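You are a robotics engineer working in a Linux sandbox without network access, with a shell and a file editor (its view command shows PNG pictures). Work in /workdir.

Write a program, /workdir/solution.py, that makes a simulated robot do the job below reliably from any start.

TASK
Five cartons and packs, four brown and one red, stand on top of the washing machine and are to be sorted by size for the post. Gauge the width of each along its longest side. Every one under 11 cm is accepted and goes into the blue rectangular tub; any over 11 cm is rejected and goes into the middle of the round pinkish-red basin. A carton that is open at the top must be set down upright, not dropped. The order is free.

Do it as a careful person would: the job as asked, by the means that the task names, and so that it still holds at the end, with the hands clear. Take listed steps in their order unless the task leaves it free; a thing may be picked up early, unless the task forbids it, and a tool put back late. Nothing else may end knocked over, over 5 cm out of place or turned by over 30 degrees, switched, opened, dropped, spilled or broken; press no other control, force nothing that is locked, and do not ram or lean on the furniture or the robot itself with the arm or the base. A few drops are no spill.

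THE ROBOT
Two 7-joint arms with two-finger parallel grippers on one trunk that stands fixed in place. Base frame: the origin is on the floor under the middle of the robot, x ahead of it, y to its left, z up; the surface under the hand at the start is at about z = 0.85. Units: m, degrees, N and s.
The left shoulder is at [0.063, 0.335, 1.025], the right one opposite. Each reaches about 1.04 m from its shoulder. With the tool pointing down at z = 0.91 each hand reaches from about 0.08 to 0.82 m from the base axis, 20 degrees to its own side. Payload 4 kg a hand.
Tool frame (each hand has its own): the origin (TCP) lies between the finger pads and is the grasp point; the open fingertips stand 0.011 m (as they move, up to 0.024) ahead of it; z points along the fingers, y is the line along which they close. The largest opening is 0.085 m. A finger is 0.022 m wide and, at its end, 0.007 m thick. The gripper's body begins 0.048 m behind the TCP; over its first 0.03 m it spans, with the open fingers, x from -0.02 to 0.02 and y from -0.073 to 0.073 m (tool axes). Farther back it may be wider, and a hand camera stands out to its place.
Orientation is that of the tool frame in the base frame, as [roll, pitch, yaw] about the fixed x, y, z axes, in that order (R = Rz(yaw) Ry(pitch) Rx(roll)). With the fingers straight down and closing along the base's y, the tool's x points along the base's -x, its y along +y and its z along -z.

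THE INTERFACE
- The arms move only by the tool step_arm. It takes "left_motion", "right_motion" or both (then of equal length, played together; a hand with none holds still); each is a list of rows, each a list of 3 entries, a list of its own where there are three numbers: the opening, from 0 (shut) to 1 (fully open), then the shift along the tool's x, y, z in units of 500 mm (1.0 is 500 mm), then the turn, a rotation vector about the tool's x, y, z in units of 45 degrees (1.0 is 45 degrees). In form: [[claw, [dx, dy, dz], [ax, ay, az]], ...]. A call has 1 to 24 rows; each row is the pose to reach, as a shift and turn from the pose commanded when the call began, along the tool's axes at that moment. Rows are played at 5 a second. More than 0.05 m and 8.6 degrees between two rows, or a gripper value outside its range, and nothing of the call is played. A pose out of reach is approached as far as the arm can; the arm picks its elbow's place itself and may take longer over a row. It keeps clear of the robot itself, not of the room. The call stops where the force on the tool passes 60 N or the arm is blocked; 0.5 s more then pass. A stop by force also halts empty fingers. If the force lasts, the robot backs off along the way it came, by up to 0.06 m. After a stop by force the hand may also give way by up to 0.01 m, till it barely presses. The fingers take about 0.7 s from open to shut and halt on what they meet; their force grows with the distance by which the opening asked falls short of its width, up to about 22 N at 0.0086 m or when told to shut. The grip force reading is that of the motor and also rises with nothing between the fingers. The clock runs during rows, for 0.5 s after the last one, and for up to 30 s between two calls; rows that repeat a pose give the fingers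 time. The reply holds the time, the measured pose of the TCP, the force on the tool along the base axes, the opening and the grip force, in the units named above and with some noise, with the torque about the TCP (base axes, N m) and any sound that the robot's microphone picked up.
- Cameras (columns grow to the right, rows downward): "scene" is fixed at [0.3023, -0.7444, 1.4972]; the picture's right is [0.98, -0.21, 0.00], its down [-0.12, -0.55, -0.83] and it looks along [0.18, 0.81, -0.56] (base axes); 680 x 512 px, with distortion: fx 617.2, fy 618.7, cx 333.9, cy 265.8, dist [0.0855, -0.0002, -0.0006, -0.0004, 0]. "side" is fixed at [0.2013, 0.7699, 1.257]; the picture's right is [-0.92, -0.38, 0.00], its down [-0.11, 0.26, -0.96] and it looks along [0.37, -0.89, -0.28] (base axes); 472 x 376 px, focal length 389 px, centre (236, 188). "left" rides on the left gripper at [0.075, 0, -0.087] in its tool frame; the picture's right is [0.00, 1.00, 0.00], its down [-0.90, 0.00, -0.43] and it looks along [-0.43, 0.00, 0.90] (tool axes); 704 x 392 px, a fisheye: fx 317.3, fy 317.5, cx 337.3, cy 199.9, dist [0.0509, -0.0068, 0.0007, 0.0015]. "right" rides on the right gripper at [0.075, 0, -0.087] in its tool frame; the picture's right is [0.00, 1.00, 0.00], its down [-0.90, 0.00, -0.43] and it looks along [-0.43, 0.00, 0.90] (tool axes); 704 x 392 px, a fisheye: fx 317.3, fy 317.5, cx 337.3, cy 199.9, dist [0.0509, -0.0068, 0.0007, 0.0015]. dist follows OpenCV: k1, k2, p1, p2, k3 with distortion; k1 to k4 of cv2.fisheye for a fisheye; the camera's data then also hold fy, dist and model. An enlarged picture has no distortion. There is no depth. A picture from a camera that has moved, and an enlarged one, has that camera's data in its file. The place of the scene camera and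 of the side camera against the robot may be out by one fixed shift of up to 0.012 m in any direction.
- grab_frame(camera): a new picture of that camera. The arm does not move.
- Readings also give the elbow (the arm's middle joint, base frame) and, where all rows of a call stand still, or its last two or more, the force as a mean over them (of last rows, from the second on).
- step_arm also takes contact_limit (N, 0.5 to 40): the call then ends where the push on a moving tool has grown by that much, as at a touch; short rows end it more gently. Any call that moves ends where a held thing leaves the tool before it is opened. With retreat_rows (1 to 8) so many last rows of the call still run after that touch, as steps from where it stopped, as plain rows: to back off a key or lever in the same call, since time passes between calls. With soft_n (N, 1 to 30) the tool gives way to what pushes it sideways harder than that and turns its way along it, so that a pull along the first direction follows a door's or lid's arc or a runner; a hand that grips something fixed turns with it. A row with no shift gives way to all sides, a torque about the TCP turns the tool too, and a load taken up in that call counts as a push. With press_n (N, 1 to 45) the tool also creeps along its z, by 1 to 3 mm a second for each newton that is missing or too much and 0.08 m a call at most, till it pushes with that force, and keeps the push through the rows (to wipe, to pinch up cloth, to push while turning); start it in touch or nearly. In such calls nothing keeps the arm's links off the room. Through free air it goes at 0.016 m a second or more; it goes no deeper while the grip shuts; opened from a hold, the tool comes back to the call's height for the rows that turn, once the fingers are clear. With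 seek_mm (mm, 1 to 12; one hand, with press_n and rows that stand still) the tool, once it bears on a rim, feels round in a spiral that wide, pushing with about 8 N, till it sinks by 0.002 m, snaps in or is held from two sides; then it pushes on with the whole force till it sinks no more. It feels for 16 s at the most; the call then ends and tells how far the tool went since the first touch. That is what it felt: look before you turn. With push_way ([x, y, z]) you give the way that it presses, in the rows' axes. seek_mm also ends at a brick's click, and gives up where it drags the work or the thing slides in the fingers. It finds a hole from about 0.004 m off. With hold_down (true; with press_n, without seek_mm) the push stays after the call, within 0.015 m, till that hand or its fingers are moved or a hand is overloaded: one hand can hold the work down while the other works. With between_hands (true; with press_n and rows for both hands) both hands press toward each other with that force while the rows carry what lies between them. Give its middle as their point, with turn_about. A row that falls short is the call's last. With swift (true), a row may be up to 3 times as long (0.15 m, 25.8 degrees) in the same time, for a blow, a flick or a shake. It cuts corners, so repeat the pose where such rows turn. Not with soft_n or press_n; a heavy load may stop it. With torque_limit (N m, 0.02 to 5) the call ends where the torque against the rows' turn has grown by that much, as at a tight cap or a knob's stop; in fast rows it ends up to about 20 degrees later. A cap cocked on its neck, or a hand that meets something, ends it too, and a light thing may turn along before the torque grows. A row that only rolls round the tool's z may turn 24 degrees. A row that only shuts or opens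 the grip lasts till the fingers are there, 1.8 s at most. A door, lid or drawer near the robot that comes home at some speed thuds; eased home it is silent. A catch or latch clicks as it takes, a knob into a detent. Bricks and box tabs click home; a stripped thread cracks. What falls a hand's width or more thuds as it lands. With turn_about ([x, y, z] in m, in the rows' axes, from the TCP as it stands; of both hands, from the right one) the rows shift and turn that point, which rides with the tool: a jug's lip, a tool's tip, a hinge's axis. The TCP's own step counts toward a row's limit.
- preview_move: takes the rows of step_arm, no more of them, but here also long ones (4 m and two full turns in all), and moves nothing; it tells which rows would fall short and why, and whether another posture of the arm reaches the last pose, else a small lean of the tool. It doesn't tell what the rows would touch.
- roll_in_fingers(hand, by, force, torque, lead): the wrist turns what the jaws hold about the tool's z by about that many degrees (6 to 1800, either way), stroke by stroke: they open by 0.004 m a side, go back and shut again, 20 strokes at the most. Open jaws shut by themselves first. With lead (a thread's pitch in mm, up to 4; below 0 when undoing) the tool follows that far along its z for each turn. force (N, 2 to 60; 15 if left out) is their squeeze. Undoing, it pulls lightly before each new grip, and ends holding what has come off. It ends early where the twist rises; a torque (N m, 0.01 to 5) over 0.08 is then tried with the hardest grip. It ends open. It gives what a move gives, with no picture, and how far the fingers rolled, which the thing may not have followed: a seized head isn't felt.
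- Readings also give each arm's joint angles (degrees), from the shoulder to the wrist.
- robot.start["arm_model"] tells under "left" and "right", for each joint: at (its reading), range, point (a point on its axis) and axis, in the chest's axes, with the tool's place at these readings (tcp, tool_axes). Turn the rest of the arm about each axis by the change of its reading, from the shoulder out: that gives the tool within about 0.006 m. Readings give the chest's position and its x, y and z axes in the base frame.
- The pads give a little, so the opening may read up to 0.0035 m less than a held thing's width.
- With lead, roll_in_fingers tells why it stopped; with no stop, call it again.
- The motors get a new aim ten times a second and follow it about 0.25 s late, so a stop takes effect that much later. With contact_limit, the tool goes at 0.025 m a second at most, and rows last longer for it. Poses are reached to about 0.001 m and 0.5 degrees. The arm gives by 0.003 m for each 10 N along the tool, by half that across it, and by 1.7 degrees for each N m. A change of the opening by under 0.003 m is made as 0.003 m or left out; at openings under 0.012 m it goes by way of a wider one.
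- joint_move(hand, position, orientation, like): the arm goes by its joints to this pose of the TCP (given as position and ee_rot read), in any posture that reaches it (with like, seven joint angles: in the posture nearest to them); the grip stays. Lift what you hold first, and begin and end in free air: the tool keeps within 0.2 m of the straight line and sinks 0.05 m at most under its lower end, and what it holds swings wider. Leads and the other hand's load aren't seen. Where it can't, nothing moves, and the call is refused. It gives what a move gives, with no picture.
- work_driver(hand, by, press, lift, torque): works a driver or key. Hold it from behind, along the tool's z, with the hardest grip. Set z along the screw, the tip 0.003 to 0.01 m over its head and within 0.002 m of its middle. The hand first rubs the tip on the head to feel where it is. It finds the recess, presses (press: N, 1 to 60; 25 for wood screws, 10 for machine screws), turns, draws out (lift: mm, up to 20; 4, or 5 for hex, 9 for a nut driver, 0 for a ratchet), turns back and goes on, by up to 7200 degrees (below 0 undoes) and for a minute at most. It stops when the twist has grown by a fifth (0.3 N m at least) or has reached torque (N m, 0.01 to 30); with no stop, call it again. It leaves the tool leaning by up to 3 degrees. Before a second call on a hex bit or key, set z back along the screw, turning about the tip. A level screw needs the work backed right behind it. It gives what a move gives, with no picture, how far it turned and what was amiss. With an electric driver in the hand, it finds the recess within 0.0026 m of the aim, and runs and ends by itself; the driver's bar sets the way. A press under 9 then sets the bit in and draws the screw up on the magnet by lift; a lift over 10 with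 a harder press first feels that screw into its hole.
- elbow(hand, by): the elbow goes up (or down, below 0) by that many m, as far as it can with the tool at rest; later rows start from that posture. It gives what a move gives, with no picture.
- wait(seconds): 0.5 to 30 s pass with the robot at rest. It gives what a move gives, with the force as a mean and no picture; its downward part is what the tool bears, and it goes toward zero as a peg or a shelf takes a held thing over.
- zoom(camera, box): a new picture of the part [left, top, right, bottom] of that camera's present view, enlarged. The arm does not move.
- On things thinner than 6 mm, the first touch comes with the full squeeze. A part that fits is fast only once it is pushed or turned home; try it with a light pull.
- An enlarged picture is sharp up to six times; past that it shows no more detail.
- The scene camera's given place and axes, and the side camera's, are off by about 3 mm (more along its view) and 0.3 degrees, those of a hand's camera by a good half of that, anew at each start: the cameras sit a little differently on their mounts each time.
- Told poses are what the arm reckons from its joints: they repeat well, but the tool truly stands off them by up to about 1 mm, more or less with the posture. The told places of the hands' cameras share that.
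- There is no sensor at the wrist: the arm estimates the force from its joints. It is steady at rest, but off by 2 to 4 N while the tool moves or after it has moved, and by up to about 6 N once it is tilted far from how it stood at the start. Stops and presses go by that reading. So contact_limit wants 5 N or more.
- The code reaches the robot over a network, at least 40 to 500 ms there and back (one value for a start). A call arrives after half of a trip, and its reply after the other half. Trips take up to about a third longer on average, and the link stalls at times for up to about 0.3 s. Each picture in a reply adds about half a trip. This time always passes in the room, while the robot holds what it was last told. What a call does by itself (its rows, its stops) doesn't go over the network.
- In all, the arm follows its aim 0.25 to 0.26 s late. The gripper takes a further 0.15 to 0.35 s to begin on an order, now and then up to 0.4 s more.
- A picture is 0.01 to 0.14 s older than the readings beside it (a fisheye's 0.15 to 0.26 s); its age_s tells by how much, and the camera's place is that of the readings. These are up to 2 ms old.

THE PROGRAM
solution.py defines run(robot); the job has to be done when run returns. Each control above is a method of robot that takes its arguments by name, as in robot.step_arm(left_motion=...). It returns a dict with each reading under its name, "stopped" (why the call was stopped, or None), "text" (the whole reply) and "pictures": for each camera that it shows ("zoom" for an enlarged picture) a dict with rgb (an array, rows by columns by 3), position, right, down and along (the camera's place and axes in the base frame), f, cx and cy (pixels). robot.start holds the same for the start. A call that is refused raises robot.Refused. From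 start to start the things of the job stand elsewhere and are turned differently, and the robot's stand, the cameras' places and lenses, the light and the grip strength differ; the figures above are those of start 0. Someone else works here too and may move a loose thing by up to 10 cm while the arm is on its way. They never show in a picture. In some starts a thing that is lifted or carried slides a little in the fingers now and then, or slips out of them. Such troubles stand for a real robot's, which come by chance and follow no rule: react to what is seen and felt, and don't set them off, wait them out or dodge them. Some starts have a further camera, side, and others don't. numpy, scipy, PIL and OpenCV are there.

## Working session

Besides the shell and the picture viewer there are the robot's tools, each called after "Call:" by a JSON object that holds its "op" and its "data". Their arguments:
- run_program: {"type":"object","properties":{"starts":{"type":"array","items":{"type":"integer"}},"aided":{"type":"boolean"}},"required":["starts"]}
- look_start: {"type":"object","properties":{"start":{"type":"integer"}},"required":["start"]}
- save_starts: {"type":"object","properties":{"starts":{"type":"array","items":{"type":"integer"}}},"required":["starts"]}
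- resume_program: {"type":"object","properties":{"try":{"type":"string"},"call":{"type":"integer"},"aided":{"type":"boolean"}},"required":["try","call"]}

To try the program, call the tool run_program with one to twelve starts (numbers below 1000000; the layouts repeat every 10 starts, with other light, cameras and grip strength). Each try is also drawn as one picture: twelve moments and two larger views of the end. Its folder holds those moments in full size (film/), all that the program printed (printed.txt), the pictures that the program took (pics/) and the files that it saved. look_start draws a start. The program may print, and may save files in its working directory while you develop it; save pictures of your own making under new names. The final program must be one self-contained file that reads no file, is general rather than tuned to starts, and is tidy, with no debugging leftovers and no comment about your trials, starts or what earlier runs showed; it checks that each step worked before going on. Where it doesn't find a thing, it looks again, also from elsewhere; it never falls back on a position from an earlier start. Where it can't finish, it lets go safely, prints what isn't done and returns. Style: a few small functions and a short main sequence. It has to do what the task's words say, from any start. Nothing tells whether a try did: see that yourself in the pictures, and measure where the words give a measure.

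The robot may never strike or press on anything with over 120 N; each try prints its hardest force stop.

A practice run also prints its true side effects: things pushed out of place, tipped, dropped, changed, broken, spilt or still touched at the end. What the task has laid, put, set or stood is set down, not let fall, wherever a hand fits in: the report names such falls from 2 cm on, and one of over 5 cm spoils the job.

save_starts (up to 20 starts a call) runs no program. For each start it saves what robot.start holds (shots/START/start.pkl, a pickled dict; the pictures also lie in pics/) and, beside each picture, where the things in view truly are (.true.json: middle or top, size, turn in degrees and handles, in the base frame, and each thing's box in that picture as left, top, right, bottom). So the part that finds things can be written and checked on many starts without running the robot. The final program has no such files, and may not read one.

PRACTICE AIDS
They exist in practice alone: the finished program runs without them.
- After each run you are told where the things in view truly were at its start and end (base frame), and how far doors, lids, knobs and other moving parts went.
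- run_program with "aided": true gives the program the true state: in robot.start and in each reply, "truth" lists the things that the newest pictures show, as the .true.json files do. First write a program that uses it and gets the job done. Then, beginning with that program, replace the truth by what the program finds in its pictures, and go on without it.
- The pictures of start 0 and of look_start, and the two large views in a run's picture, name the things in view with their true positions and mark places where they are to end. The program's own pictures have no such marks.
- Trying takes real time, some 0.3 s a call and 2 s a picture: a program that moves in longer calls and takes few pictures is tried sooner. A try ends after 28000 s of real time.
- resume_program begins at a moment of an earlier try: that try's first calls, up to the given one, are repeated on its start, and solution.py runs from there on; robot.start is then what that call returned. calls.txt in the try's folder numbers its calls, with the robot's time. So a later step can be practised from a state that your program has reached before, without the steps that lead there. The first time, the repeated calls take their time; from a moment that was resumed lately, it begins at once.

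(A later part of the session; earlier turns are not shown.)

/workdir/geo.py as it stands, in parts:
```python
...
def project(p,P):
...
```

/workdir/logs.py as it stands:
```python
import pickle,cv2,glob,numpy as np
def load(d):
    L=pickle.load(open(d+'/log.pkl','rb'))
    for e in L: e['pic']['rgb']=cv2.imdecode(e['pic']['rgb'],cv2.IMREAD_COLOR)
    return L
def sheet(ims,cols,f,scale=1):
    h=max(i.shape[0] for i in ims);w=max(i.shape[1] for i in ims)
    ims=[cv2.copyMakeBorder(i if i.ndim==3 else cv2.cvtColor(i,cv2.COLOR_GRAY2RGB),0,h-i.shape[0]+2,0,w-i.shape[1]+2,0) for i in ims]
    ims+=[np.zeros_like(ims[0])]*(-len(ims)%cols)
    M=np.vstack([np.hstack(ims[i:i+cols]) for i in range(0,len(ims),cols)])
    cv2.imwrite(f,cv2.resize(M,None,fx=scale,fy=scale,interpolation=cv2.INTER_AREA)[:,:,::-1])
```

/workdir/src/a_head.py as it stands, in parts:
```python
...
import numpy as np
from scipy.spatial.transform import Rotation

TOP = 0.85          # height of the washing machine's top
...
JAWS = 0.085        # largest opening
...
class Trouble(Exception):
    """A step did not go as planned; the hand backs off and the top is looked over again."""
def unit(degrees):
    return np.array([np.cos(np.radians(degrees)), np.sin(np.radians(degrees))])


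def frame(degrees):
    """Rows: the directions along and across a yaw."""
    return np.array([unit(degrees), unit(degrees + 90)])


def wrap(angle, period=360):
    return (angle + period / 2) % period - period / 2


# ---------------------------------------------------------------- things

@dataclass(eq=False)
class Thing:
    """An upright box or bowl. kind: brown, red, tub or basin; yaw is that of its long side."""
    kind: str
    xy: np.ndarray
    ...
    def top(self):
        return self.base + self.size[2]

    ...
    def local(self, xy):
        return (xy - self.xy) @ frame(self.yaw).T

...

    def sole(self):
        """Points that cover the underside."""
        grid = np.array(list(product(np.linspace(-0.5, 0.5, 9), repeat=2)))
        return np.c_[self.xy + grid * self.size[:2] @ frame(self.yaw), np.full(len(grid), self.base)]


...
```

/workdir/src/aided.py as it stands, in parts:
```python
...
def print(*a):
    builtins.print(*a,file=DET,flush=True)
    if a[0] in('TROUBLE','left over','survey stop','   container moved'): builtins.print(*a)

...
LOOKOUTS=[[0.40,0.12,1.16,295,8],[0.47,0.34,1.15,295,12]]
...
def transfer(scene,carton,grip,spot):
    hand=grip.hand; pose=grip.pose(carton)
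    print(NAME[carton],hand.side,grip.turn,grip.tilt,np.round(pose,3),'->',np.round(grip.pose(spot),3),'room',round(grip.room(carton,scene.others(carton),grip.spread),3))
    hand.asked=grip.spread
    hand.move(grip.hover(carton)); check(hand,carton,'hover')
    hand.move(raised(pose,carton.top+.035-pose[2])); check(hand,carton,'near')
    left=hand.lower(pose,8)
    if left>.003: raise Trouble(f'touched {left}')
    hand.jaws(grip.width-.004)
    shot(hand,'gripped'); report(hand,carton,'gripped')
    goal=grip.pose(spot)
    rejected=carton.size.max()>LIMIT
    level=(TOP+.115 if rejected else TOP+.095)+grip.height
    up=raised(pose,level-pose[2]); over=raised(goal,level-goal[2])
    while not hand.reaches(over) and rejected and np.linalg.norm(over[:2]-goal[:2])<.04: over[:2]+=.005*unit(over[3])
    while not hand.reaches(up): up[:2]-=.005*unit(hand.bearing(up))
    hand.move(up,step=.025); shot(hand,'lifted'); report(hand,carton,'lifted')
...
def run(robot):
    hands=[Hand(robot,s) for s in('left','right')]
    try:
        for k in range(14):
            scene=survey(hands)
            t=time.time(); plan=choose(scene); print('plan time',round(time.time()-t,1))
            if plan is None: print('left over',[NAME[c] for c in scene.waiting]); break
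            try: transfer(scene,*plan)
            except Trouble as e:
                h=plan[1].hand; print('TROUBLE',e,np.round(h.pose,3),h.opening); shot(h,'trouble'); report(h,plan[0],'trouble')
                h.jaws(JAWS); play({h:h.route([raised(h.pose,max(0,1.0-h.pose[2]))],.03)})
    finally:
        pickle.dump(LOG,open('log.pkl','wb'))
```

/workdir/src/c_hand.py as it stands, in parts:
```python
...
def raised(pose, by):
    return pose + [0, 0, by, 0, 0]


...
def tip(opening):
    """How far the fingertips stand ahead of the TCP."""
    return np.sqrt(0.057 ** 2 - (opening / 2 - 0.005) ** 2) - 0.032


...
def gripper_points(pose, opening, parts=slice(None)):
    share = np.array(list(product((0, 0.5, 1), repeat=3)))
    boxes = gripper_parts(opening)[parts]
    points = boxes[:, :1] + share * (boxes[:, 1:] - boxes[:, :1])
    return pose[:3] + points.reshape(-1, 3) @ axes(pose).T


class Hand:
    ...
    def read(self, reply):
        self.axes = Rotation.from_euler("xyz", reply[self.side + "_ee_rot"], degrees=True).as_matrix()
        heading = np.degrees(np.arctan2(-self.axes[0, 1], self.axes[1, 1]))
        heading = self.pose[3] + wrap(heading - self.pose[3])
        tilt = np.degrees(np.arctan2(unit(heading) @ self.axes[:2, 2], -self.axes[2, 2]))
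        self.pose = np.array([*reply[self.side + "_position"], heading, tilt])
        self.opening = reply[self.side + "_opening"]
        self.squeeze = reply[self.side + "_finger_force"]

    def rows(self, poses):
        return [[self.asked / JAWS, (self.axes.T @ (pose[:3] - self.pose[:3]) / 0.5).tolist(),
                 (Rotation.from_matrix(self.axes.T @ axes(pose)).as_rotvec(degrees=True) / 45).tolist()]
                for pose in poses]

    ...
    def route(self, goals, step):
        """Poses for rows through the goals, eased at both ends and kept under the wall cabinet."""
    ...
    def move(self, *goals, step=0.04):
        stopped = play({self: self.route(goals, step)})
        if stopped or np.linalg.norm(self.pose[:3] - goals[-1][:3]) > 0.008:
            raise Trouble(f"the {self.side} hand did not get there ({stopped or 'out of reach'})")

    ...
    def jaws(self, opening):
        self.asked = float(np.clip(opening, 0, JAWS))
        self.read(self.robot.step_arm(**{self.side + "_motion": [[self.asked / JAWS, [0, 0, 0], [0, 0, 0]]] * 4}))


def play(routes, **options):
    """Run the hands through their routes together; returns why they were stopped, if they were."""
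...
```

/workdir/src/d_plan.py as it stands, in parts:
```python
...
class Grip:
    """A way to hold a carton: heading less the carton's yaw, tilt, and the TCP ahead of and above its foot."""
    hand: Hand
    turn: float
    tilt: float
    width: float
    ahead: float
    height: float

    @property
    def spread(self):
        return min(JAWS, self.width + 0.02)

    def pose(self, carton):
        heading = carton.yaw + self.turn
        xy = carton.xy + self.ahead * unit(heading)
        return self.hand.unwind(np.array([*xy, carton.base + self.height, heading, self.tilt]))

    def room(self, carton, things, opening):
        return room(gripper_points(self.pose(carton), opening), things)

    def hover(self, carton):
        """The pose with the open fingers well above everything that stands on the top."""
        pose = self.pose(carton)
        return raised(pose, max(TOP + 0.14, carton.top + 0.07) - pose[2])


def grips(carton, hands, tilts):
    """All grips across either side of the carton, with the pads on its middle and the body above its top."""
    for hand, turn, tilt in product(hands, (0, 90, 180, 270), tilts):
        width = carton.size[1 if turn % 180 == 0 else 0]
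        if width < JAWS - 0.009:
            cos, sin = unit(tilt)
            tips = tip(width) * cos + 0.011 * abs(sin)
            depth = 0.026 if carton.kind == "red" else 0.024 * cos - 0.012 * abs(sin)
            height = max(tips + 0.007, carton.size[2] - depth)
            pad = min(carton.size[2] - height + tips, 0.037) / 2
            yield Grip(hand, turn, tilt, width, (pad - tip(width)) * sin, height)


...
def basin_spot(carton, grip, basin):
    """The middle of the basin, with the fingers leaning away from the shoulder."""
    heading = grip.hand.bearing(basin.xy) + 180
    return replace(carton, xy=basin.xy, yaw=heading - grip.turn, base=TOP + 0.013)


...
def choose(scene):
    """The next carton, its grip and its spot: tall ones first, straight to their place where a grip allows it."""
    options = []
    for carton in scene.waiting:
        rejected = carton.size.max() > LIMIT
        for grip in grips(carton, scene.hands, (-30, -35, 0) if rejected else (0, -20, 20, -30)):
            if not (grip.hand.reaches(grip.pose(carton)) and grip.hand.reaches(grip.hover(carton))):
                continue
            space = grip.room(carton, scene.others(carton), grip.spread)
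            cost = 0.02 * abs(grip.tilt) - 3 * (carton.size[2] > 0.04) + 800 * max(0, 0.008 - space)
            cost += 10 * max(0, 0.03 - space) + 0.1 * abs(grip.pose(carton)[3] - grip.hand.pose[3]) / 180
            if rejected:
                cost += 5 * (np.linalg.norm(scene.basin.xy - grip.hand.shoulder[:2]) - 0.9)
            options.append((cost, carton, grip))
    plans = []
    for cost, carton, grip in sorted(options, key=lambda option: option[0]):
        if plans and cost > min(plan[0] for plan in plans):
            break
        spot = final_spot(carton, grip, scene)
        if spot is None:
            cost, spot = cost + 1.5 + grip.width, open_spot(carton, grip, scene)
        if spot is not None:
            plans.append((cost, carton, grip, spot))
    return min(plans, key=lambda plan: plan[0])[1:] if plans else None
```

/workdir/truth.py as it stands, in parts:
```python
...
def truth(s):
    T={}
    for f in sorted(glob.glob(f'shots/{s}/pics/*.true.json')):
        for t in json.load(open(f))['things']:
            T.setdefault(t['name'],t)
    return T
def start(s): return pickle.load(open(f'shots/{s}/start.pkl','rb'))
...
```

```bash
cd /workdir; cat > slide.py <<'E'
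import sys,re,numpy as np
for f in sys.argv[1:]:
    name=None
    for l in open(f+'/details.txt'):
        if re.match(r'[a-z].*room',l): name=l.split('[')[0];rows=[]
        m=re.match(r'\s+(gripped|lifted|over|low|down) open (\S+) F (\S+) rel \[(.*)\] dyaw (\S+) tilt (\S+)',l)
        if m: rows.append((m[1],float(m[2]),float(m[3]),np.array(m[4].split(),float),m[6]))
        m=re.match(r'\s+set down, left (\S+)',l)
        if m: left=m[1]
        if 'placed err' in l:
            print(f[-7:],name[:30].ljust(30),'w',rows[0][1],rows[1][1],'F',rows[0][2],rows[1][2],'dz',[round(float(r[3][2]-rows[0][3][2]),1) for r in rows[1:]],'dx',round(rows[3][3][0]-rows[0][3][0],1),'tilt',rows[3][4],left,l.strip()[10:])
E
python3 slide.py runs/005_start{1,2,3,5,7,9} | grep -E "tea|poppy|start9|start7"
```

```text
_start1 poppy seed parcel right 90 0   w 0.0724 0.0724 F 17.3 17.0 dz [-0.2, 0.0, -0.5, 0.3] dx 0.2 tilt 0 0.0068  [0. 0.] [0.854, 0.922] 0
_start1 tea box left 0 -30             w 0.0653 0.0649 F 12.6 10.8 dz [0.5, -0.5, 0.0, -0.4] dx 0.6 tilt 1 0.0131  [ 0. -1.] [0.866, 0.944] 0
_start2 poppy seed parcel right 270 -2 w 0.0723 0.0723 F 19.6 20.2 dz [0.6, -0.2, 0.3, 0.2] dx -0.4 tilt 1 0.0064  [1. 0.] [0.854, 0.922] 0
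_start2 tea box left 180 -30           w 0.0651 0.0648 F 12.0 10.9 dz [-0.1, -0.7, -0.7, -0.6] dx -0.5 tilt 0 0.0126  [0. 0.] [0.866, 0.944] 0
_start3 poppy seed parcel right 270 0  w 0.0724 0.0724 F 18.2 18.3 dz [0.0, 0.3, 0.0, 0.2] dx 0.1 tilt 0 0.006  [0. 0.] [0.854, 0.922] 0
_start3 tea box right 180 -30          w 0.0655 0.0652 F 8.7 7.9 dz [1.1, 0.5, 0.7, 0.7] dx 0.5 tilt 0 0.0139  [-1.  1.] [0.865, 0.945] 0
_start5 poppy seed parcel right 270 0  w 0.0725 0.0725 F 15.8 15.6 dz [0.1, 0.2, -0.2, 0.0] dx 0.9 tilt 0 0.0065  [0. 0.] [0.854, 0.922] 0
_start5 tea box right 180 -30          w 0.0651 0.0651 F 8.2 8.2 dz [-0.2, 0.0, -0.1, -0.2] dx 0.5 tilt 1 0.0129  [0. 1.] [0.865, 0.945] 1
_start7 tea box left 180 0             w 0.0647 0.0647 F 14.1 13.9 dz [0.8, 0.1, -0.4, -0.2] dx 0.4 tilt 0 0.0061  [0. 1.] [0.85, 0.928] 0
_start7 tea box left 180 -30           w 0.0653 0.0647 F 15.8 13.8 dz [0.2, -0.7, -0.7, 0.0] dx -0.1 tilt 0 0.013  [1. 1.] [0.865, 0.945] 0
_start7 poppy seed parcel right 270 0  w 0.0723 0.0723 F 20.1 20.4 dz [0.3, 0.5, -0.6, 0.0] dx 0.2 tilt 0 0.0059  [-0.  1.] [0.854, 0.922] 0
_start7 bean seed box left 90 0        w 0.0689 0.0689 F 12.8 13.0 dz [0.4, -0.1, 0.7, 0.2] dx 0.6 tilt 1 0.0067  [-1. -0.] [0.85, 0.87] 0
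_start7 bean seed box right 90 0       w 0.0689 0.0689 F 11.8 12.6 dz [-0.2, -0.1, 0.2, 0.0] dx 0.1 tilt 1 0.007  [0. 1.] [0.854, 0.874] 0
_start7 pea seed box left 90 0         w 0.0689 0.0689 F 12.6 11.9 dz [-0.7, -0.8, 0.4, -0.1] dx 0.1 tilt 0 0.0068  [0. 0.] [0.854, 0.874] 0
_start7 carrot seed box right 270 -20  w 0.0689 0.0689 F 12.0 12.3 dz [0.2, 0.1, 0.3, 0.1] dx -0.1 tilt 0 0.0074  [-0.  1.] [0.874, 0.894] 0
_start9 poppy seed parcel left 0 0     w 0.0505 0.0505 F 19.6 19.9 dz [-0.3, -0.1, -0.3, 0.3] dx 0.4 tilt 0 0.0061  [ 0. -0.] [0.85, 0.918] 0
_start9 poppy seed parcel right 270 0  w 0.0725 0.0725 F 20.4 20.5 dz [-0.4, 0.2, 0.1, 0.3] dx 0.9 tilt 0 0.006  [0. 1.] [0.854, 0.922] 0
_start9 bean seed box left 180 0       w 0.0512 0.0512 F 7.8 7.6 dz [-0.1, 0.2, 0.2, 0.1] dx -0.4 tilt 0 0.0068  [ 0. -0.] [0.85, 0.87] 0
_start9 bean seed box right 90 0       w 0.0691 0.0691 F 7.0 7.8 dz [0.4, 0.1, -0.3, -0.2] dx 0.8 tilt 0 0.0069  [ 0. -0.] [0.854, 0.874] 0
_start9 pea seed box left 270 -20      w 0.0691 0.0691 F 7.0 7.9 dz [-0.3, -0.2, 0.0, 0.3] dx 0.1 tilt 0 0.007  [0. 0.] [0.854, 0.874] 0
_start9 carrot seed box left 180 -30   w 0.0512 0.0512 F 7.4 7.5 dz [0.1, -0.1, -0.7, 0.2] dx 0.1 tilt 1 0.0071  [ 0. -1.] [0.874, 0.894] 0
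_start9 tea box left 180 -35           w 0.0651 0.0651 F 9.8 8.3 dz [0.0, -0.8, 0.4, -0.3] dx -0.4 tilt 0 0.0149  [ 1. -1.] [0.865, 0.945] 1
```

View /workdir/runs/005_start3/film.png

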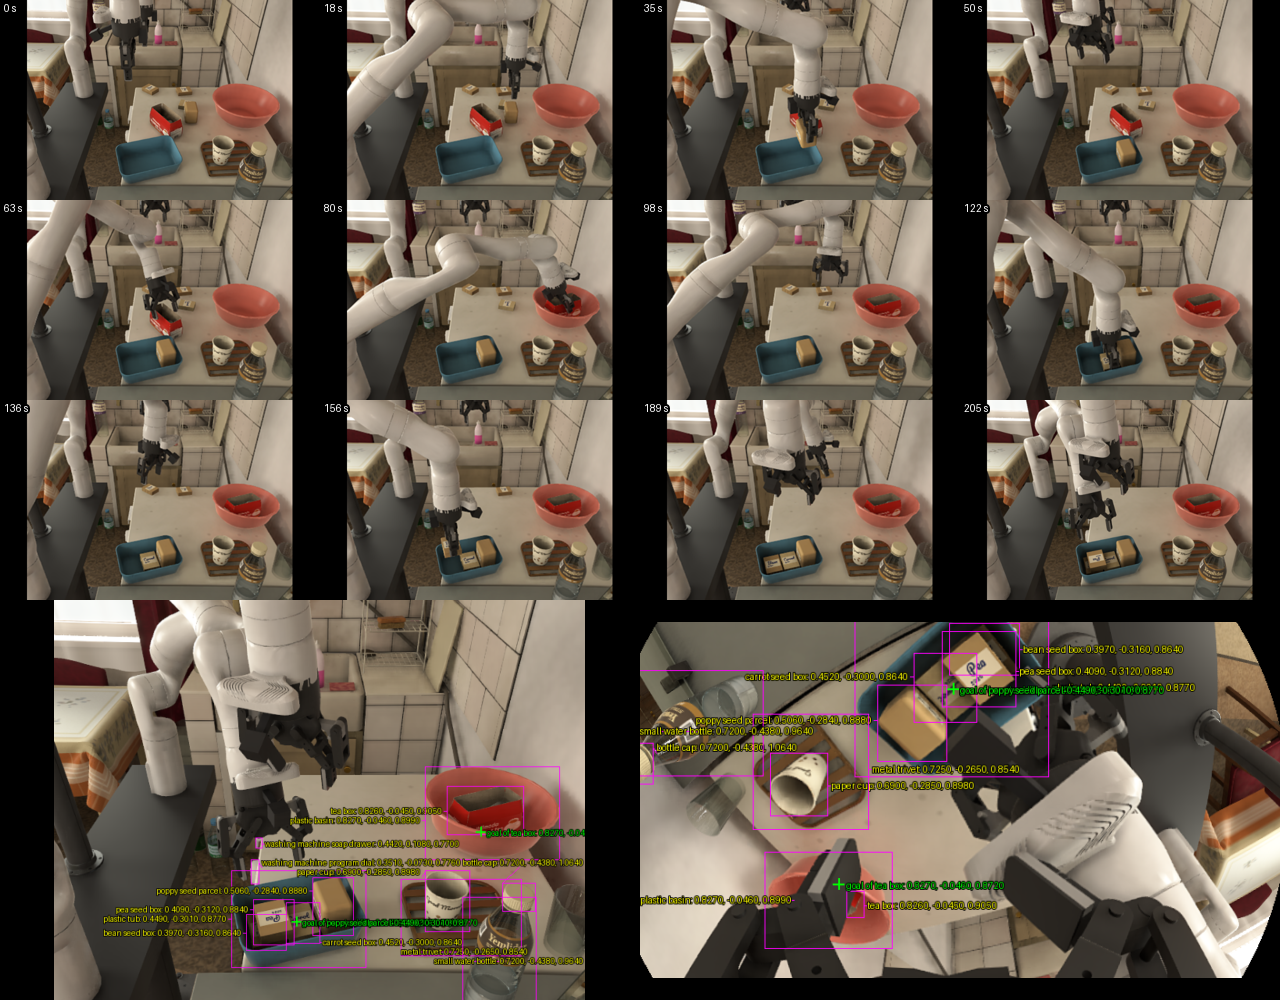

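```bash
cd /workdir; cat > stats.py <<'E'
from logs import *; from geo import *; from truth import *
import sys
def corners(t,shr=0):
    s=np.array(t['size'])/2-shr; y=np.radians(t['yaw']); R=np.array([[np.cos(y),-np.sin(y),0],[np.sin(y),np.cos(y),0],[0,0,1]])
    g=np.array([[a,b,c] for a in np.linspace(-1,1,5) for b in np.linspace(-1,1,5) for c in(-1,1)])
    return t['centre']+(g*s)@R.T
def mask(p,P):
    m=np.zeros(p['rgb'].shape[:2],np.uint8); cv2.fillConvexPoly(m,cv2.convexHull(project(p,P).astype(np.int32)),1); return m>0
F={}
def add(k,f,m):
    v=f[m]
    if len(v): F.setdefault(k,[]).append(v[np.random.randint(len(v),size=300)])
W=[]
def do(p,T):
    rgb=cv2.GaussianBlur(p['rgb'],(0,0),1).astype(float)+4; l=np.log(rgb)
    f=np.dstack([l[...,0]-l[...,1],l[...,1]-l[...,2],l[...,1]])
    ok=np.ones(f.shape[:2],bool); ok[235:]=False; ok[235:370,250:430]=True
    T={k:t for k,t in T.items() if 'size' in t and 'cap' not in k}
    allm=np.zeros_like(ok); M={k:mask(p,corners(t,-.006)) for k,t in T.items()}
    for m in M.values(): allm|=m
    tab=mask(p,[[x,y,.85] for x in np.linspace(.43,.88,9) for y in np.linspace(-.1,.2,9)])&ok&~allm
    if tab.sum()<500: return
    w=np.median(f[tab],0); W.append(w); f=f-w
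    add('table',f,tab)
    for k,t in T.items():
        oth=np.zeros_like(ok)
        for k2,m in M.items():
            if k2!=k and not(k=='metal trivet' and 0): oth|=m
        m=mask(p,corners(t,.025 if 'basin' in k else .004))&ok&~oth
        if 'seed' in k or 'trivet' in k: m&=f[...,1]>.15
        add(k,f,m)
for d in glob.glob('runs/00[45]*'):
    L=load(d); s=int(d.split('start')[1]); T={**truth(s+10),**truth(s)}
    for e in L[:4]: do(e['pic'],T)
for s in range(20):
    for c in('left','right'): do(start(s)['pictures'][c],{**truth((s+10)%20),**truth(s)})
np.set_printoptions(precision=2,suppress=True,linewidth=200)
print('white',np.percentile(W,[0,50,100],axis=0).T)
for k,v in F.items():
    v=np.concatenate(v); q=np.percentile(v,[1,5,25,50,75,95,99],axis=0).T; print(k[:10].ljust(10),'rg',q[0],'gb',q[1],'L',q[2])
E
python3 stats.py
```

```text
white [[-0.04  0.07  0.17]
 [-0.01  0.09  0.19]
 [ 4.85  5.11  5.5 ]]
table      rg [-0.04 -0.02 -0.01  0.    0.02  0.06  0.11] gb [-0.02 -0.01 -0.01  0.    0.01  0.02  0.04] L [-0.37 -0.21 -0.06  0.    0.05  0.12  0.16]
tea box    rg [-0.06 -0.04  0.06  0.31  0.95  1.36  1.5 ] gb [-0.08 -0.06  0.01  0.05  0.09  0.16  0.25] L [-1.92 -1.63 -1.25 -0.98 -0.56  0.2   0.34]
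plastic ba rg [-0.01  0.05  0.13  0.42  0.49  0.69  0.73] gb [-0.05 -0.01  0.02  0.03  0.05  0.08  0.1 ] L [-1.04 -0.87 -0.49 -0.34 -0.2  -0.03  0.02]
bean seed  rg [0.06 0.08 0.12 0.13 0.15 0.17 0.23] gb [0.16 0.18 0.25 0.28 0.29 0.31 0.34] L [-0.99 -0.68 -0.33 -0.25 -0.19 -0.1  -0.03]
plastic tu rg [-0.58 -0.55 -0.49 -0.45 -0.38 -0.07 -0.03] gb [-0.28 -0.27 -0.25 -0.23 -0.21 -0.05 -0.02] L [-1.41 -1.18 -0.9  -0.72 -0.47 -0.06  0.08]
pea seed b rg [0.06 0.09 0.12 0.14 0.16 0.19 0.21] gb [0.16 0.18 0.25 0.28 0.29 0.32 0.35] L [-0.85 -0.73 -0.35 -0.28 -0.22 -0.12 -0.05]
carrot see rg [0.02 0.03 0.05 0.07 0.09 0.13 0.15] gb [0.15 0.16 0.18 0.2  0.21 0.24 0.27] L [-1.16 -0.71 -0.34 -0.16 -0.1  -0.04  0.  ]
poppy seed rg [0.06 0.08 0.11 0.13 0.15 0.19 0.24] gb [0.17 0.21 0.26 0.28 0.3  0.32 0.33] L [-0.86 -0.64 -0.31 -0.22 -0.12  0.04  0.11]
paper cup  rg [-0.07 -0.06 -0.03 -0.02 -0.    0.06  0.18] gb [-0.12 -0.04  0.01  0.02  0.04  0.1   0.22] L [-1.2  -0.88 -0.28 -0.01  0.1   0.29  0.36]
metal triv rg [0.1  0.13 0.17 0.2  0.23 0.26 0.32] gb [0.15 0.16 0.2  0.25 0.3  0.34 0.37] L [-1.28 -1.18 -0.96 -0.79 -0.69 -0.59 -0.53]
small wate rg [-0.16 -0.13 -0.09 -0.07 -0.06  0.06  0.17] gb [-0.1  -0.08 -0.06 -0.04 -0.03  0.13  0.36] L [-3.49 -0.89 -0.53 -0.4  -0.21  0.02  0.22]
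```

```bash
cd /workdir; python3 - <<'E'
s=open('src/d_plan.py').read()
s=s.replace("""    width: float
    ahead: float
    height: float

    @property
    def spread(self):
        return min(JAWS, self.width + 0.02)
""","""    width: float
    spread: float
    ahead: float
    height: float
""")
s=s.replace("""            yield Grip(hand, turn, tilt, width, (pad - tip(width)) * sin, height)""","""            for spread in {min(JAWS, width + play) for play in (0.02, 0.011)}:
                yield Grip(hand, turn, tilt, width, spread, (pad - tip(width)) * sin, height)""")
s=s.replace("cost += 10 * max(0, 0.03 - space) +","cost += 20 * (min(JAWS, grip.width + 0.02) - grip.spread) + 10 * max(0, 0.03 - space) +")
s=s.replace("base=TOP + 0.013","base=TOP + 0.015")
open('src/d_plan.py','w').write(s)
s=open('src/aided.py').read()
s=s.replace("""    hand.move(grip.hover(carton)); check""","""    other=[h for h in scene.hands if h is not hand][0]
    other.move(np.multiply([.30,.48,1.15,295,0],[1,other.sign,1,other.sign,1]))
    hand.move(grip.hover(carton)); check""")
s=s.replace("play({h:h.route([raised(h.pose,max(0,1.0-h.pose[2]))],.03)})","play({h:h.route([raised(h.pose,max(0,1.0-h.pose[2]))],.03)})\n            h=plan[1].hand; play({h:h.route([np.multiply(LOOKOUTS[0],[1,h.sign,1,h.sign,1])],.045)})")
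s=s.replace("hand.jaws(grip.width-.004)","hand.jaws(0)")
open('src/aided.py','w').write(s)
E
cat src/a_head.py src/c_hand.py src/d_plan.py src/aided.py > solution.py; python3 -c "import solution"
```

```text
(no output)
```

Call:
{"op": "run_program", "data": {"starts": [4,6], "aided": true}}

```text
start 4: the program ran to its end; ended at 254 s after 165 calls; force stops 0; side effects: none; picture: runs/006_start4/film.png
truly, at the start (base frame, m): tea box middle [0.554, -0.07, 0.889], turned -178.0 degrees; plastic basin middle [0.805, 0.07, 0.899], turned 0.0 degrees; bean seed box middle [0.536, 0.226, 0.86], turned 172.0 degrees; plastic tub middle [0.498, -0.223, 0.877], turned 9.0 degrees; pea seed box middle [0.631, 0.189, 0.86], turned 24.0 degrees; carrot seed box middle [0.611, 0.052, 0.86], turned 69.0 degrees; poppy seed parcel middle [0.475, 0.053, 0.884], turned 95.0 degrees; paper cup middle [0.69, -0.235, 0.898], turned -10.0 degrees; bottle cap middle [0.72, -0.388, 1.064], turned -20.0 degrees; washing machine soap drawer middle [0.442, 0.158, 0.77], slid to 0.0 (shut 0.0, open 0.2); washing machine program dial middle [0.351, -0.023, 0.776], turned to -0.0 degrees (shut 0.0, open 315.0); small water bottle middle [0.72, -0.388, 0.964], turned -20.0 degrees; metal trivet middle [0.725, -0.215, 0.854], turned 4.0 degrees
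truly, at the end (base frame, m): tea box middle [0.805, 0.07, 0.905], turned 160.0 degrees; plastic basin middle [0.805, 0.07, 0.899], turned 0.0 degrees; bean seed box middle [0.443, -0.231, 0.864], turned -171.0 degrees; plastic tub middle [0.498, -0.223, 0.877], turned 9.0 degrees; pea seed box middle [0.5, -0.222, 0.864], turned 9.0 degrees; carrot seed box middle [0.457, -0.229, 0.884], turned 9.0 degrees; poppy seed parcel middle [0.557, -0.213, 0.888], turned 99.0 degrees; bottle cap middle [0.72, -0.388, 1.064], turned -20.0 degrees; small water bottle middle [0.72, -0.388, 0.964], turned -20.0 degrees; paper cup middle [0.69, -0.235, 0.898], turned -10.0 degrees; metal trivet middle [0.725, -0.215, 0.854], turned 4.0 degrees; washing machine soap drawer middle [0.442, 0.158, 0.77], slid to 0.0 (shut 0.0, open 0.2)
truly, parts that move: washing machine soap drawer slides from 0 (shut) to 200 (open) mm: 0 at the start, 0 to 0 on the way, 0 at the end; washing machine program dial turns from 0 (shut) to 315 (open) degrees: -0 at the start, -0 to -0 on the way, -0 at the end
left over []

start 6: the program ran to its end; ended at 253 s after 166 calls; force stops 0; side effects: none; picture: runs/006_start6/film.png
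truly, at the start (base frame, m): tea box middle [0.578, -0.033, 0.889], turned -160.0 degrees; plastic basin middle [0.802, 0.065, 0.899], turned 179.0 degrees; bean seed box middle [0.506, 0.205, 0.86], turned -166.0 degrees; plastic tub middle [0.549, -0.23, 0.877], turned 83.0 degrees; pea seed box middle [0.595, 0.24, 0.86], turned 81.0 degrees; carrot seed box middle [0.59, 0.1, 0.86], turned -103.0 degrees; poppy seed parcel middle [0.484, 0.088, 0.884], turned 2.0 degrees; washing machine program dial middle [0.401, -0.023, 0.776], turned to -0.0 degrees (shut 0.0, open 315.0)
truly, at the end (base frame, m): tea box middle [0.803, 0.064, 0.905], turned 160.0 degrees; plastic basin middle [0.803, 0.064, 0.899], turned 180.0 degrees; bean seed box middle [0.557, -0.176, 0.864], turned 83.0 degrees; plastic tub middle [0.549, -0.23, 0.877], turned 83.0 degrees; pea seed box middle [0.55, -0.234, 0.864], turned 83.0 degrees; carrot seed box middle [0.555, -0.188, 0.884], turned -97.0 degrees; poppy seed parcel middle [0.543, -0.29, 0.888], turned -7.0 degrees; bottle cap middle [0.77, -0.388, 1.064], turned -20.0 degrees; small water bottle middle [0.77, -0.388, 0.964], turned -20.0 degrees; paper cup middle [0.74, -0.235, 0.898], turned -10.0 degrees; washing machine soap drawer middle [0.492, 0.158, 0.77], slid to 0.0 (shut 0.0, open 0.2); metal trivet middle [0.775, -0.215, 0.854], turned 4.0 degrees
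truly, parts that move: washing machine program dial turns from 0 (shut) to 315 (open) degrees: -0 at the start, -0 to -0 on the way, -0 at the end; washing machine soap drawer slides from 0 (shut) to 200 (open) mm: 0 at the start, 0 to 0 on the way, 0 at the end; washing machine start button slides from 0 (shut) to 2 (open) mm: -0 at the start, -0 to -0 on the way, -0 at the end
left over []
```

```bash
cd /workdir; python3 slide.py runs/006_start*; sed -i 's/hand.jaws(0)/hand.jaws(grip.width-.004)/' src/aided.py; cat src/a_head.py src/c_hand.py src/d_plan.py src/aided.py > solution.py
```

```text
_start4 poppy seed parcel right 90 0   w 0.0726 0.0726 F 19.4 19.5 dz [-0.4, -0.5, -0.3, -0.1] dx 0.5 tilt 0 0.0061  [-0.  1.] [0.854, 0.922] 0
_start4 tea box left 0 -30             w 0.065 0.065 F 19.9 19.1 dz [0.1, -0.2, -0.1, -0.1] dx -0.4 tilt 0 0.0114  [0. 0.] [0.866, 0.944] 0
_start4 pea seed box left 180 0        w 0.0513 0.0513 F 19.4 19.0 dz [0.3, -0.2, -0.1, -0.1] dx 0.6 tilt 0 0.0059  [ 1. -0.] [0.85, 0.87] 0
_start4 pea seed box right 90 0        w 0.0688 0.0688 F 19.2 19.3 dz [0.9, -0.1, 0.2, -0.1] dx 0.3 tilt 0 0.0067  [-1.  1.] [0.854, 0.874] 0
_start4 bean seed box left 270 0       w 0.0688 0.0688 F 19.5 18.7 dz [-0.3, -0.1, 0.3, 0.2] dx -0.3 tilt 0 0.0069  [-1.  1.] [0.854, 0.874] 0
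_start4 carrot seed box right 0 -20    w 0.0513 0.0513 F 19.7 20.0 dz [0.3, -0.3, -0.2, 0.1] dx -0.5 tilt 0 0.0068  [0. 1.] [0.874, 0.894] 0
_start6 poppy seed parcel right 90 0   w 0.0723 0.0723 F 21.3 21.8 dz [-0.3, -0.1, 0.6, 0.6] dx 0.3 tilt 0 0.0066  [ 1. -0.] [0.854, 0.922] 0
_start6 tea box left 0 -30             w 0.0643 0.064 F 20.8 19.2 dz [0.4, -0.3, 0.0, -0.2] dx 1.1 tilt 0 0.011  [ 1. -1.] [0.866, 0.944] 0
_start6 pea seed box left 0 0          w 0.0509 0.0509 F 21.4 22.0 dz [-0.1, -0.2, 0.0, -0.1] dx -0.2 tilt 0 0.0073  [ 0. -0.] [0.85, 0.87] 0
_start6 pea seed box right 270 0       w 0.0685 0.0685 F 21.6 22.2 dz [-0.8, -0.3, 0.2, 0.0] dx 0.4 tilt 0 0.0072  [ 0. -0.] [0.854, 0.874] 0
_start6 bean seed box left 270 -20     w 0.0685 0.0685 F 22.2 21.4 dz [0.2, 0.7, 0.0, 0.2] dx 0.1 tilt 0 0.0067  [1. 0.] [0.854, 0.874] 0
_start6 carrot seed box right 180 -20  w 0.0509 0.0509 F 21.0 21.2 dz [-0.9, -0.8, 0.0, -0.3] dx 0.0 tilt 0 0.0061  [1. 0.] [0.874, 0.894] 0
```

```bash
cd /workdir; cat > src/b_see.py <<'E'

# ---------------------------------------------------------------- seeing
# Each picture is laid flat on the plane of the top, 1 mm to a cell. There a thing covers the shadow that it
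# would cast from the camera, and it is found by fitting that shadow to its colour in all views at once.

ORIGIN, CELLS = np.array([0.15, -0.65]), (1150, 1300)
BOWLS = {"tub": np.array([0.20, 0.14, 0.055]), "basin": np.array([0.24, 0.24, 0.099])}


def cell(xy):
    return (xy - ORIGIN) * 1000


def ramp(value, low, high):
    return np.clip((value - low) / (high - low), 0, 1)


def project(picture, points):
    """Pixels of points in a hand camera's fisheye picture."""
    seen = (points - picture["position"]) @ np.array([picture["right"], picture["down"], picture["along"]]).T
    radius = np.linalg.norm(seen[..., :2], axis=-1, keepdims=True) + 1e-9
    angle = np.minimum(np.arctan2(radius, seen[..., 2:]), 1.5)
    bent = angle * np.polyval([*picture["dist"][::-1], 1], angle ** 2)
    return seen[..., :2] / radius * bent * [picture["f"], picture["fy"]] + [picture["cx"], picture["cy"]]


def paint(image, points, value):
    cv2.fillConvexPoly(image, cv2.convexHull(np.round(points * 16).astype(np.int32)), value, shift=4)
    return image


def hulls(mask):
    """The mask with each of its patches filled out to a convex one."""
    filled = np.zeros(mask.shape, np.uint8)
    for contour in cv2.findContours(mask.astype(np.uint8), cv2.RETR_EXTERNAL, cv2.CHAIN_APPROX_SIMPLE)[0]:
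        paint(filled, contour, 1)
    return filled > 0


class View:
    """One hand camera's picture as votes for (above 0) and against (below 0) each kind of thing."""

    def __init__(self, picture, hidden):
        self.eye = picture["position"]
        rows, columns = np.mgrid[4.5:CELLS[1]:10, 4.5:CELLS[0]:10]
        plane = np.dstack([ORIGIN[0] + columns / 1000, ORIGIN[1] + rows / 1000, np.full(rows.shape, TOP)])
        pixels = cv2.resize(project(picture, plane).astype(np.float32), CELLS)
        clear = (picture["rgb"].max(axis=2) > 12).astype(np.uint8)
        for points in hidden:
            paint(clear, project(picture, points), 0)
        self.seen = cv2.remap(cv2.erode(clear, np.ones((9, 9))), pixels, None, cv2.INTER_NEAREST) > 0
        smooth = cv2.GaussianBlur(picture["rgb"].astype(np.float32), (0, 0), 0.8)
        red, green, blue = cv2.split(np.log(cv2.remap(smooth, pixels, None, cv2.INTER_LINEAR) + 4))
        self.colour = np.dstack([red - green, green - blue, green])
        self.colour -= self.white()
        self.sharpness = cv2.resize((0.1 / np.sum((plane - self.eye) ** 2, axis=2)).astype(np.float32), CELLS)
        redness, yellowness, light = cv2.split(self.colour)
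        self.bare = (self.seen * ramp(yellowness, 0.11, 0.05) * ramp(np.abs(redness - 0.04), 0.24, 0.14)
                     * ramp(light, -0.65, -0.45))

    def white(self):
        """The colour of the bare top: the lighter half of what is nearly grey there."""
        (left, near), (right, far) = cell(np.array([[0.42, -0.33], [0.90, 0.21]])).astype(int)
        sample = self.colour[near:far:3, left:right:3][self.seen[near:far:3, left:right:3]]
        grey = sample[(np.abs(sample[:, 0] - 0.07) < 0.2) & (np.abs(sample[:, 1] - 0.07) < 0.18)]
        if len(grey) < 100:
            raise Trouble("the top is not in view")
        grey = grey[grey[:, 1] < np.percentile(grey[:, 1], 25) + 0.08]
        return np.median(grey[grey[:, 2] >= np.median(grey[:, 2])], axis=0)

    def vote(self, top):
        """Sort the colours; brown and dark count only on the top, as the floor beside it looks the same."""
        redness, yellowness, light = cv2.split(self.colour)
        on_top = paint(np.zeros(light.shape, np.uint8), cell(top), 1) * self.seen
        blue = ramp(redness, -0.15, -0.3) * self.seen
        pink = ramp(redness - np.maximum(yellowness - 0.1, 0) * 2, 0.2, 0.34) * self.seen
        scarlet = ramp(redness, 0.7, 0.95) * self.seen
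        brown = ramp(yellowness, 0.08, 0.15) * ramp(redness, 0.45, 0.33) * (1 - blue) * on_top
        dark = ramp(light, -0.45, -0.65) * (1 - blue) * (1 - pink) * ramp(yellowness, 0.2, 0.14) * on_top
        label = hulls((brown > 0.5) & (light > -0.55)) * (light > -0.4)
        brown *= 0.3 + 0.7 * ramp(light, -0.75, -0.5)
        votes = {"brown": brown - (1 - label) * (2 * self.bare + blue),
                 "red": np.maximum(np.maximum(scarlet, 0.6 * dark), 0.3 * pink) - self.bare * ~hulls(scarlet > 0.5),
                 "tub": np.maximum(blue, hulls(blue > 0.5) * self.seen) - (1 - blue) * ~hulls(blue > 0.5) * np.maximum(self.bare, 0.3 * self.seen),
                 "basin": pink * (1 - scarlet) - (1 - pink) * ~hulls(pink > 0.5) * np.maximum(self.bare, 0.3 * self.seen)}
        self.votes = {kind: (vote - 0.02).astype(np.float32) * self.seen * self.sharpness for kind, vote in votes.items()}
        return self

    def shadow(self, corners):
        return cell(self.eye[:2] + (corners[:, :2] - self.eye[:2]) * (self.eye[2] - TOP)
                    / np.maximum(self.eye[2] - corners[:, 2:], 0.01))

    def tally(self, corners, image):
        """The sum of an image within the shadow of these corners."""
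        shadow = self.shadow(corners)
        left, near = np.clip(shadow.min(axis=0).astype(int), 0, np.subtract(CELLS, 1))
        right, far = np.maximum(shadow.max(axis=0).astype(int) + 2, [left + 1, near + 1])
        part = image[near:far, left:right]
        return float(cv2.sumElems(part * paint(np.zeros(part.shape, np.float32), shadow - [left, near], 1))[0])

    def cover(self, thing, kinds):
        """Take a known thing out of the votes for these kinds."""
        shadow = self.shadow(replace(thing, size=thing.size + [0.005, 0.005, 0.002]).corners())
        for kind in kinds:
            paint(self.votes[kind], shadow, 0)


def outline(views):
    """Corners of the washing machine's top; its front and its left edge stand against the floor."""
    seen = np.sum([view.seen for view in views], axis=0)
    bare = np.sum([view.bare for view in views], axis=0) / np.maximum(seen, 1) > 0.8
    (left, near), (right, far) = cell(np.array([[0.42, -0.30], [0.60, 0.20]])).astype(int)
    front = np.argmax(bare[near:far].mean(axis=0) > 0.4) / 1000 + ORIGIN[0]
    side = (CELLS[1] - 1 - np.argmax(bare[::-1, left:right].mean(axis=1) > 0.4)) / 1000 + ORIGIN[1]
    return np.array(list(product((front, front + 0.55), (side - 0.60, side))))


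def support(thing, views):
    corners = thing.corners()
    return sum(view.tally(corners, view.votes[thing.kind]) for view in views)


def agreement(thing, views):
    """The mean vote within a thing's shadows: near 1 where the thing is just what the pictures show."""
    corners = thing.corners()
    return support(thing, views) / (sum(view.tally(corners, view.seen * view.sharpness) for view in views) + 1)


def fit(thing, views, step, sized=False, rounds=200):
    """Shift and turn (and, if sized, resize) a thing till its shadows fit the views best."""
    turn = 57 / max(thing.size[0], 0.05)

    def changed(by):
        size = np.maximum(thing.size + by[3:], 0.004) if sized else thing.size
        return replace(thing, xy=thing.xy + by[:2] @ frame(thing.yaw), yaw=thing.yaw + by[2] * turn, size=size)

    count = 6 if sized else 3
    simplex = np.vstack([np.zeros(count), step * np.eye(count)])
    best = minimize(lambda by: -support(changed(by), views), simplex[0], method="Nelder-Mead",
                    options={"initial_simplex": simplex, "xatol": 2e-4, "fatol": 5, "maxfev": rounds})
    thing = changed(best.x)
    if thing.size[1] > thing.size[0]:
        thing = replace(thing, yaw=thing.yaw + 90, size=thing.size[[1, 0, 2]])
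    return thing


def peak(images, width):
    """The place where the images' sum is highest over a square of this width, and that mean."""
    total = cv2.blur(np.sum(images, axis=0), (width, width))
    _, height, _, place = cv2.minMaxLoc(total)
    return ORIGIN + np.array(place) / 1000, height


def find_bowl(kind, views):
    xy, _ = peak([view.votes[kind] for view in views], 130)
    tries = [fit(Thing(kind, xy, yaw, BOWLS[kind]), views, 0.03, rounds=70) for yaw in (0, 45, 90, 135)]
    bowl = fit(max(tries, key=lambda thing: support(thing, views)), views, 0.006)
    return bowl if agreement(bowl, views) > 0.45 else None


def gauge(kind, xy, views, base=TOP):
    """Fit a carton of free size that stands about here."""
    guesses = ([0.05, 0.04, 0.02], [0.05, 0.04, 0.06]) if kind == "brown" else ([0.11, 0.05, 0.07],)
    yaws = (0, 45, 90, 135)
    tries = [fit(Thing(kind, xy, yaw, np.array(size), base), views, 0.015, True, 150) for yaw in yaws for size in guesses]
    carton = max(tries, key=lambda thing: support(thing, views))
    for step in (0.01, -0.005, 0.003):
        carton = fit(carton, views, step, True, 300)
    return carton


def find_cartons(kind, views, count):
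    """Up to so many cartons of one colour, the plainest first."""
    found = []
    for _ in range(count + 3):
        xy, strength = peak([view.votes[kind] for view in views], 25)
        if len(found) == count or strength < 0.35:
            break
        carton = gauge(kind, xy, views)
        if carton.size.min() > 0.013 and agreement(carton, views) > 0.4:
            found.append(carton)
        for view in views:
            view.cover(carton, [kind])
            view.cover(Thing(kind, xy, 0, np.array([0.02, 0.02, 0])), [kind])
    return found

E
python3 - <<'E'
s=open('/workdir/src/a_head.py').read()
s=s.replace("from scipy.spatial","from scipy.optimize import minimize\nfrom scipy.spatial")
s=s.replace('''    def sole(self):''','''    def corners(self):
        """Points whose convex hull is the thing."""
        rings = {"brown": [(0, 0), (1, 0)], "red": [(0, 0), (0.64, 0), (1, 0.007)],
                 "tub": [(0, self.taper), (1, 0)], "basin": [(0, self.taper), (0.45, 0.018), (1, 0)]}[self.kind]
        level, inset = np.array(rings).T[:, :, None, None]
        arc = ARC if self.hollow else SQUARE
        ring = np.sign(arc) * (self.size[:2] / 2 - self.rounding) + arc * (self.rounding - inset)
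        height = np.broadcast_to(self.base + level * self.size[2], ring[..., :1].shape)
        return np.concatenate([self.xy + ring @ frame(self.yaw), height], axis=2).reshape(-1, 3)

    def sole(self):''')
s=s.replace('''# ---------------------------------------------------------------- things
''','''# ---------------------------------------------------------------- things

SQUARE = np.array([[1, 1], [-1, 1], [-1, -1], [1, -1]])
ARC = np.concatenate([SQUARE * unit(angle) for angle in np.linspace(3, 87, 7)])

''')
open('/workdir/src/a_head.py','w').write(s)
E
cat > mk.sh <<'E'
cat src/a_head.py src/b_see.py src/c_hand.py src/d_plan.py > core.py
E
cat > ev.py <<'E'
import sys,time
from logs import *; from core import *
import core
np.set_printoptions(precision=1,suppress=True,linewidth=200)
NAMES={'tea box':'red','plastic tub':'tub','plastic basin':'basin','bean seed box':'brown','pea seed box':'brown','carrot seed box':'brown','poppy seed parcel':'brown'}
def thing(t):
    s=np.array(t['size']); yaw=t['yaw']
    if s[1]>s[0]: s=s[[1,0,2]]; yaw+=90
    return Thing(NAMES[t['name']],np.array(t['centre'][:2]),yaw,s,t['foot_top_z'][0])
def view(e,held=None):
    hid=list(gripper_points(e['pose'],e['opening']).reshape(-1,27,3)[:5])
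    if held is not None: hid.append(held.corners())
    return View(e['pic'],hid)
def show(v,kind,things=(),box=(150,150,900,1050)):
    im=np.clip(np.dstack([-v.votes[kind],v.votes[kind],np.zeros_like(v.bare)+.3*~v.seen*v.sharpness])/v.sharpness[...,None]*[127,255,255],0,255).astype(np.uint8)
    for t in things: cv2.polylines(im,[cv2.convexHull(np.round(v.shadow(t.corners())).astype(np.int32))],True,(255,255,255),1)
    return im[box[1]:box[3],box[0]:box[2]]
def err(f,t):
    return np.r_[t.local(f.xy)*1000,wrap(f.yaw-t.yaw,180)*(t.kind!='basin'),(f.size-t.size)*1000]
if __name__=='__main__':
  for d in sys.argv[1:]:
    L=load(d); t0=time.time()
    V=[view(e) for e in L[:4]]; top=outline(V); [v.vote(top) for v in V]; t1=time.time()
    ims=[show(v,k) for k in('brown','red') for v in V]+[show(v,k) for k in('tub','basin') for v in V[:2]]
    T={k:thing(t) for k,t in L[3]['truth'].items()}
    F=[find_bowl(k,V) for k in BOWLS]; t2=time.time()
    for v in V:
        v.cover(F[1],['red']); v.cover(F[0],['red'])
    F+=find_cartons('red',V,1)
    for v in V: v.cover(F[-1],['brown'])
    F+=find_cartons('brown',V,4)
    print(d,top[[0,3]].ravel()*1000,'times',round(t1-t0,1),round(t2-t1,1),round(time.time()-t2,1))
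    V=[v.vote(top) for v in V]
    for f in F:
        k=min(T,key=lambda k:np.linalg.norm(T[k].xy-f.xy)); print('   ',k[:10].ljust(10),err(f,T[k]),round(agreement(f,V),2))
    sheet(ims,4,'my/a.png',.55)
E
sh mk.sh; python3 ev.py runs/004_start0
```

```text
runs/004_start0 [ 362. -250.  912.  350.] times 0.6 0.7 1.4
    plastic tu [-2.   1.3 -0.   0.   0.   0. ] 0.81
    plastic ba [ 0.7  5.5 -0.   0.   0.   0. ] 0.93
    tea box    [  1.5  -4.2   0.5  -8.9 -12.9  -6.3] 0.5
    poppy seed [-1.5 -1.6  1.6 -8.7 -7.   1. ] 0.89
    carrot see [ 0.4 -0.5  1.1 -3.6 -5.3  0.6] 0.56
    pea seed b [-0.7 -0.2 -0.7 -6.5 -4.5  4.7] 0.57
    bean seed  [ 1.3 -0.1  1.4 -6.  -5.9  2. ] 0.44
```

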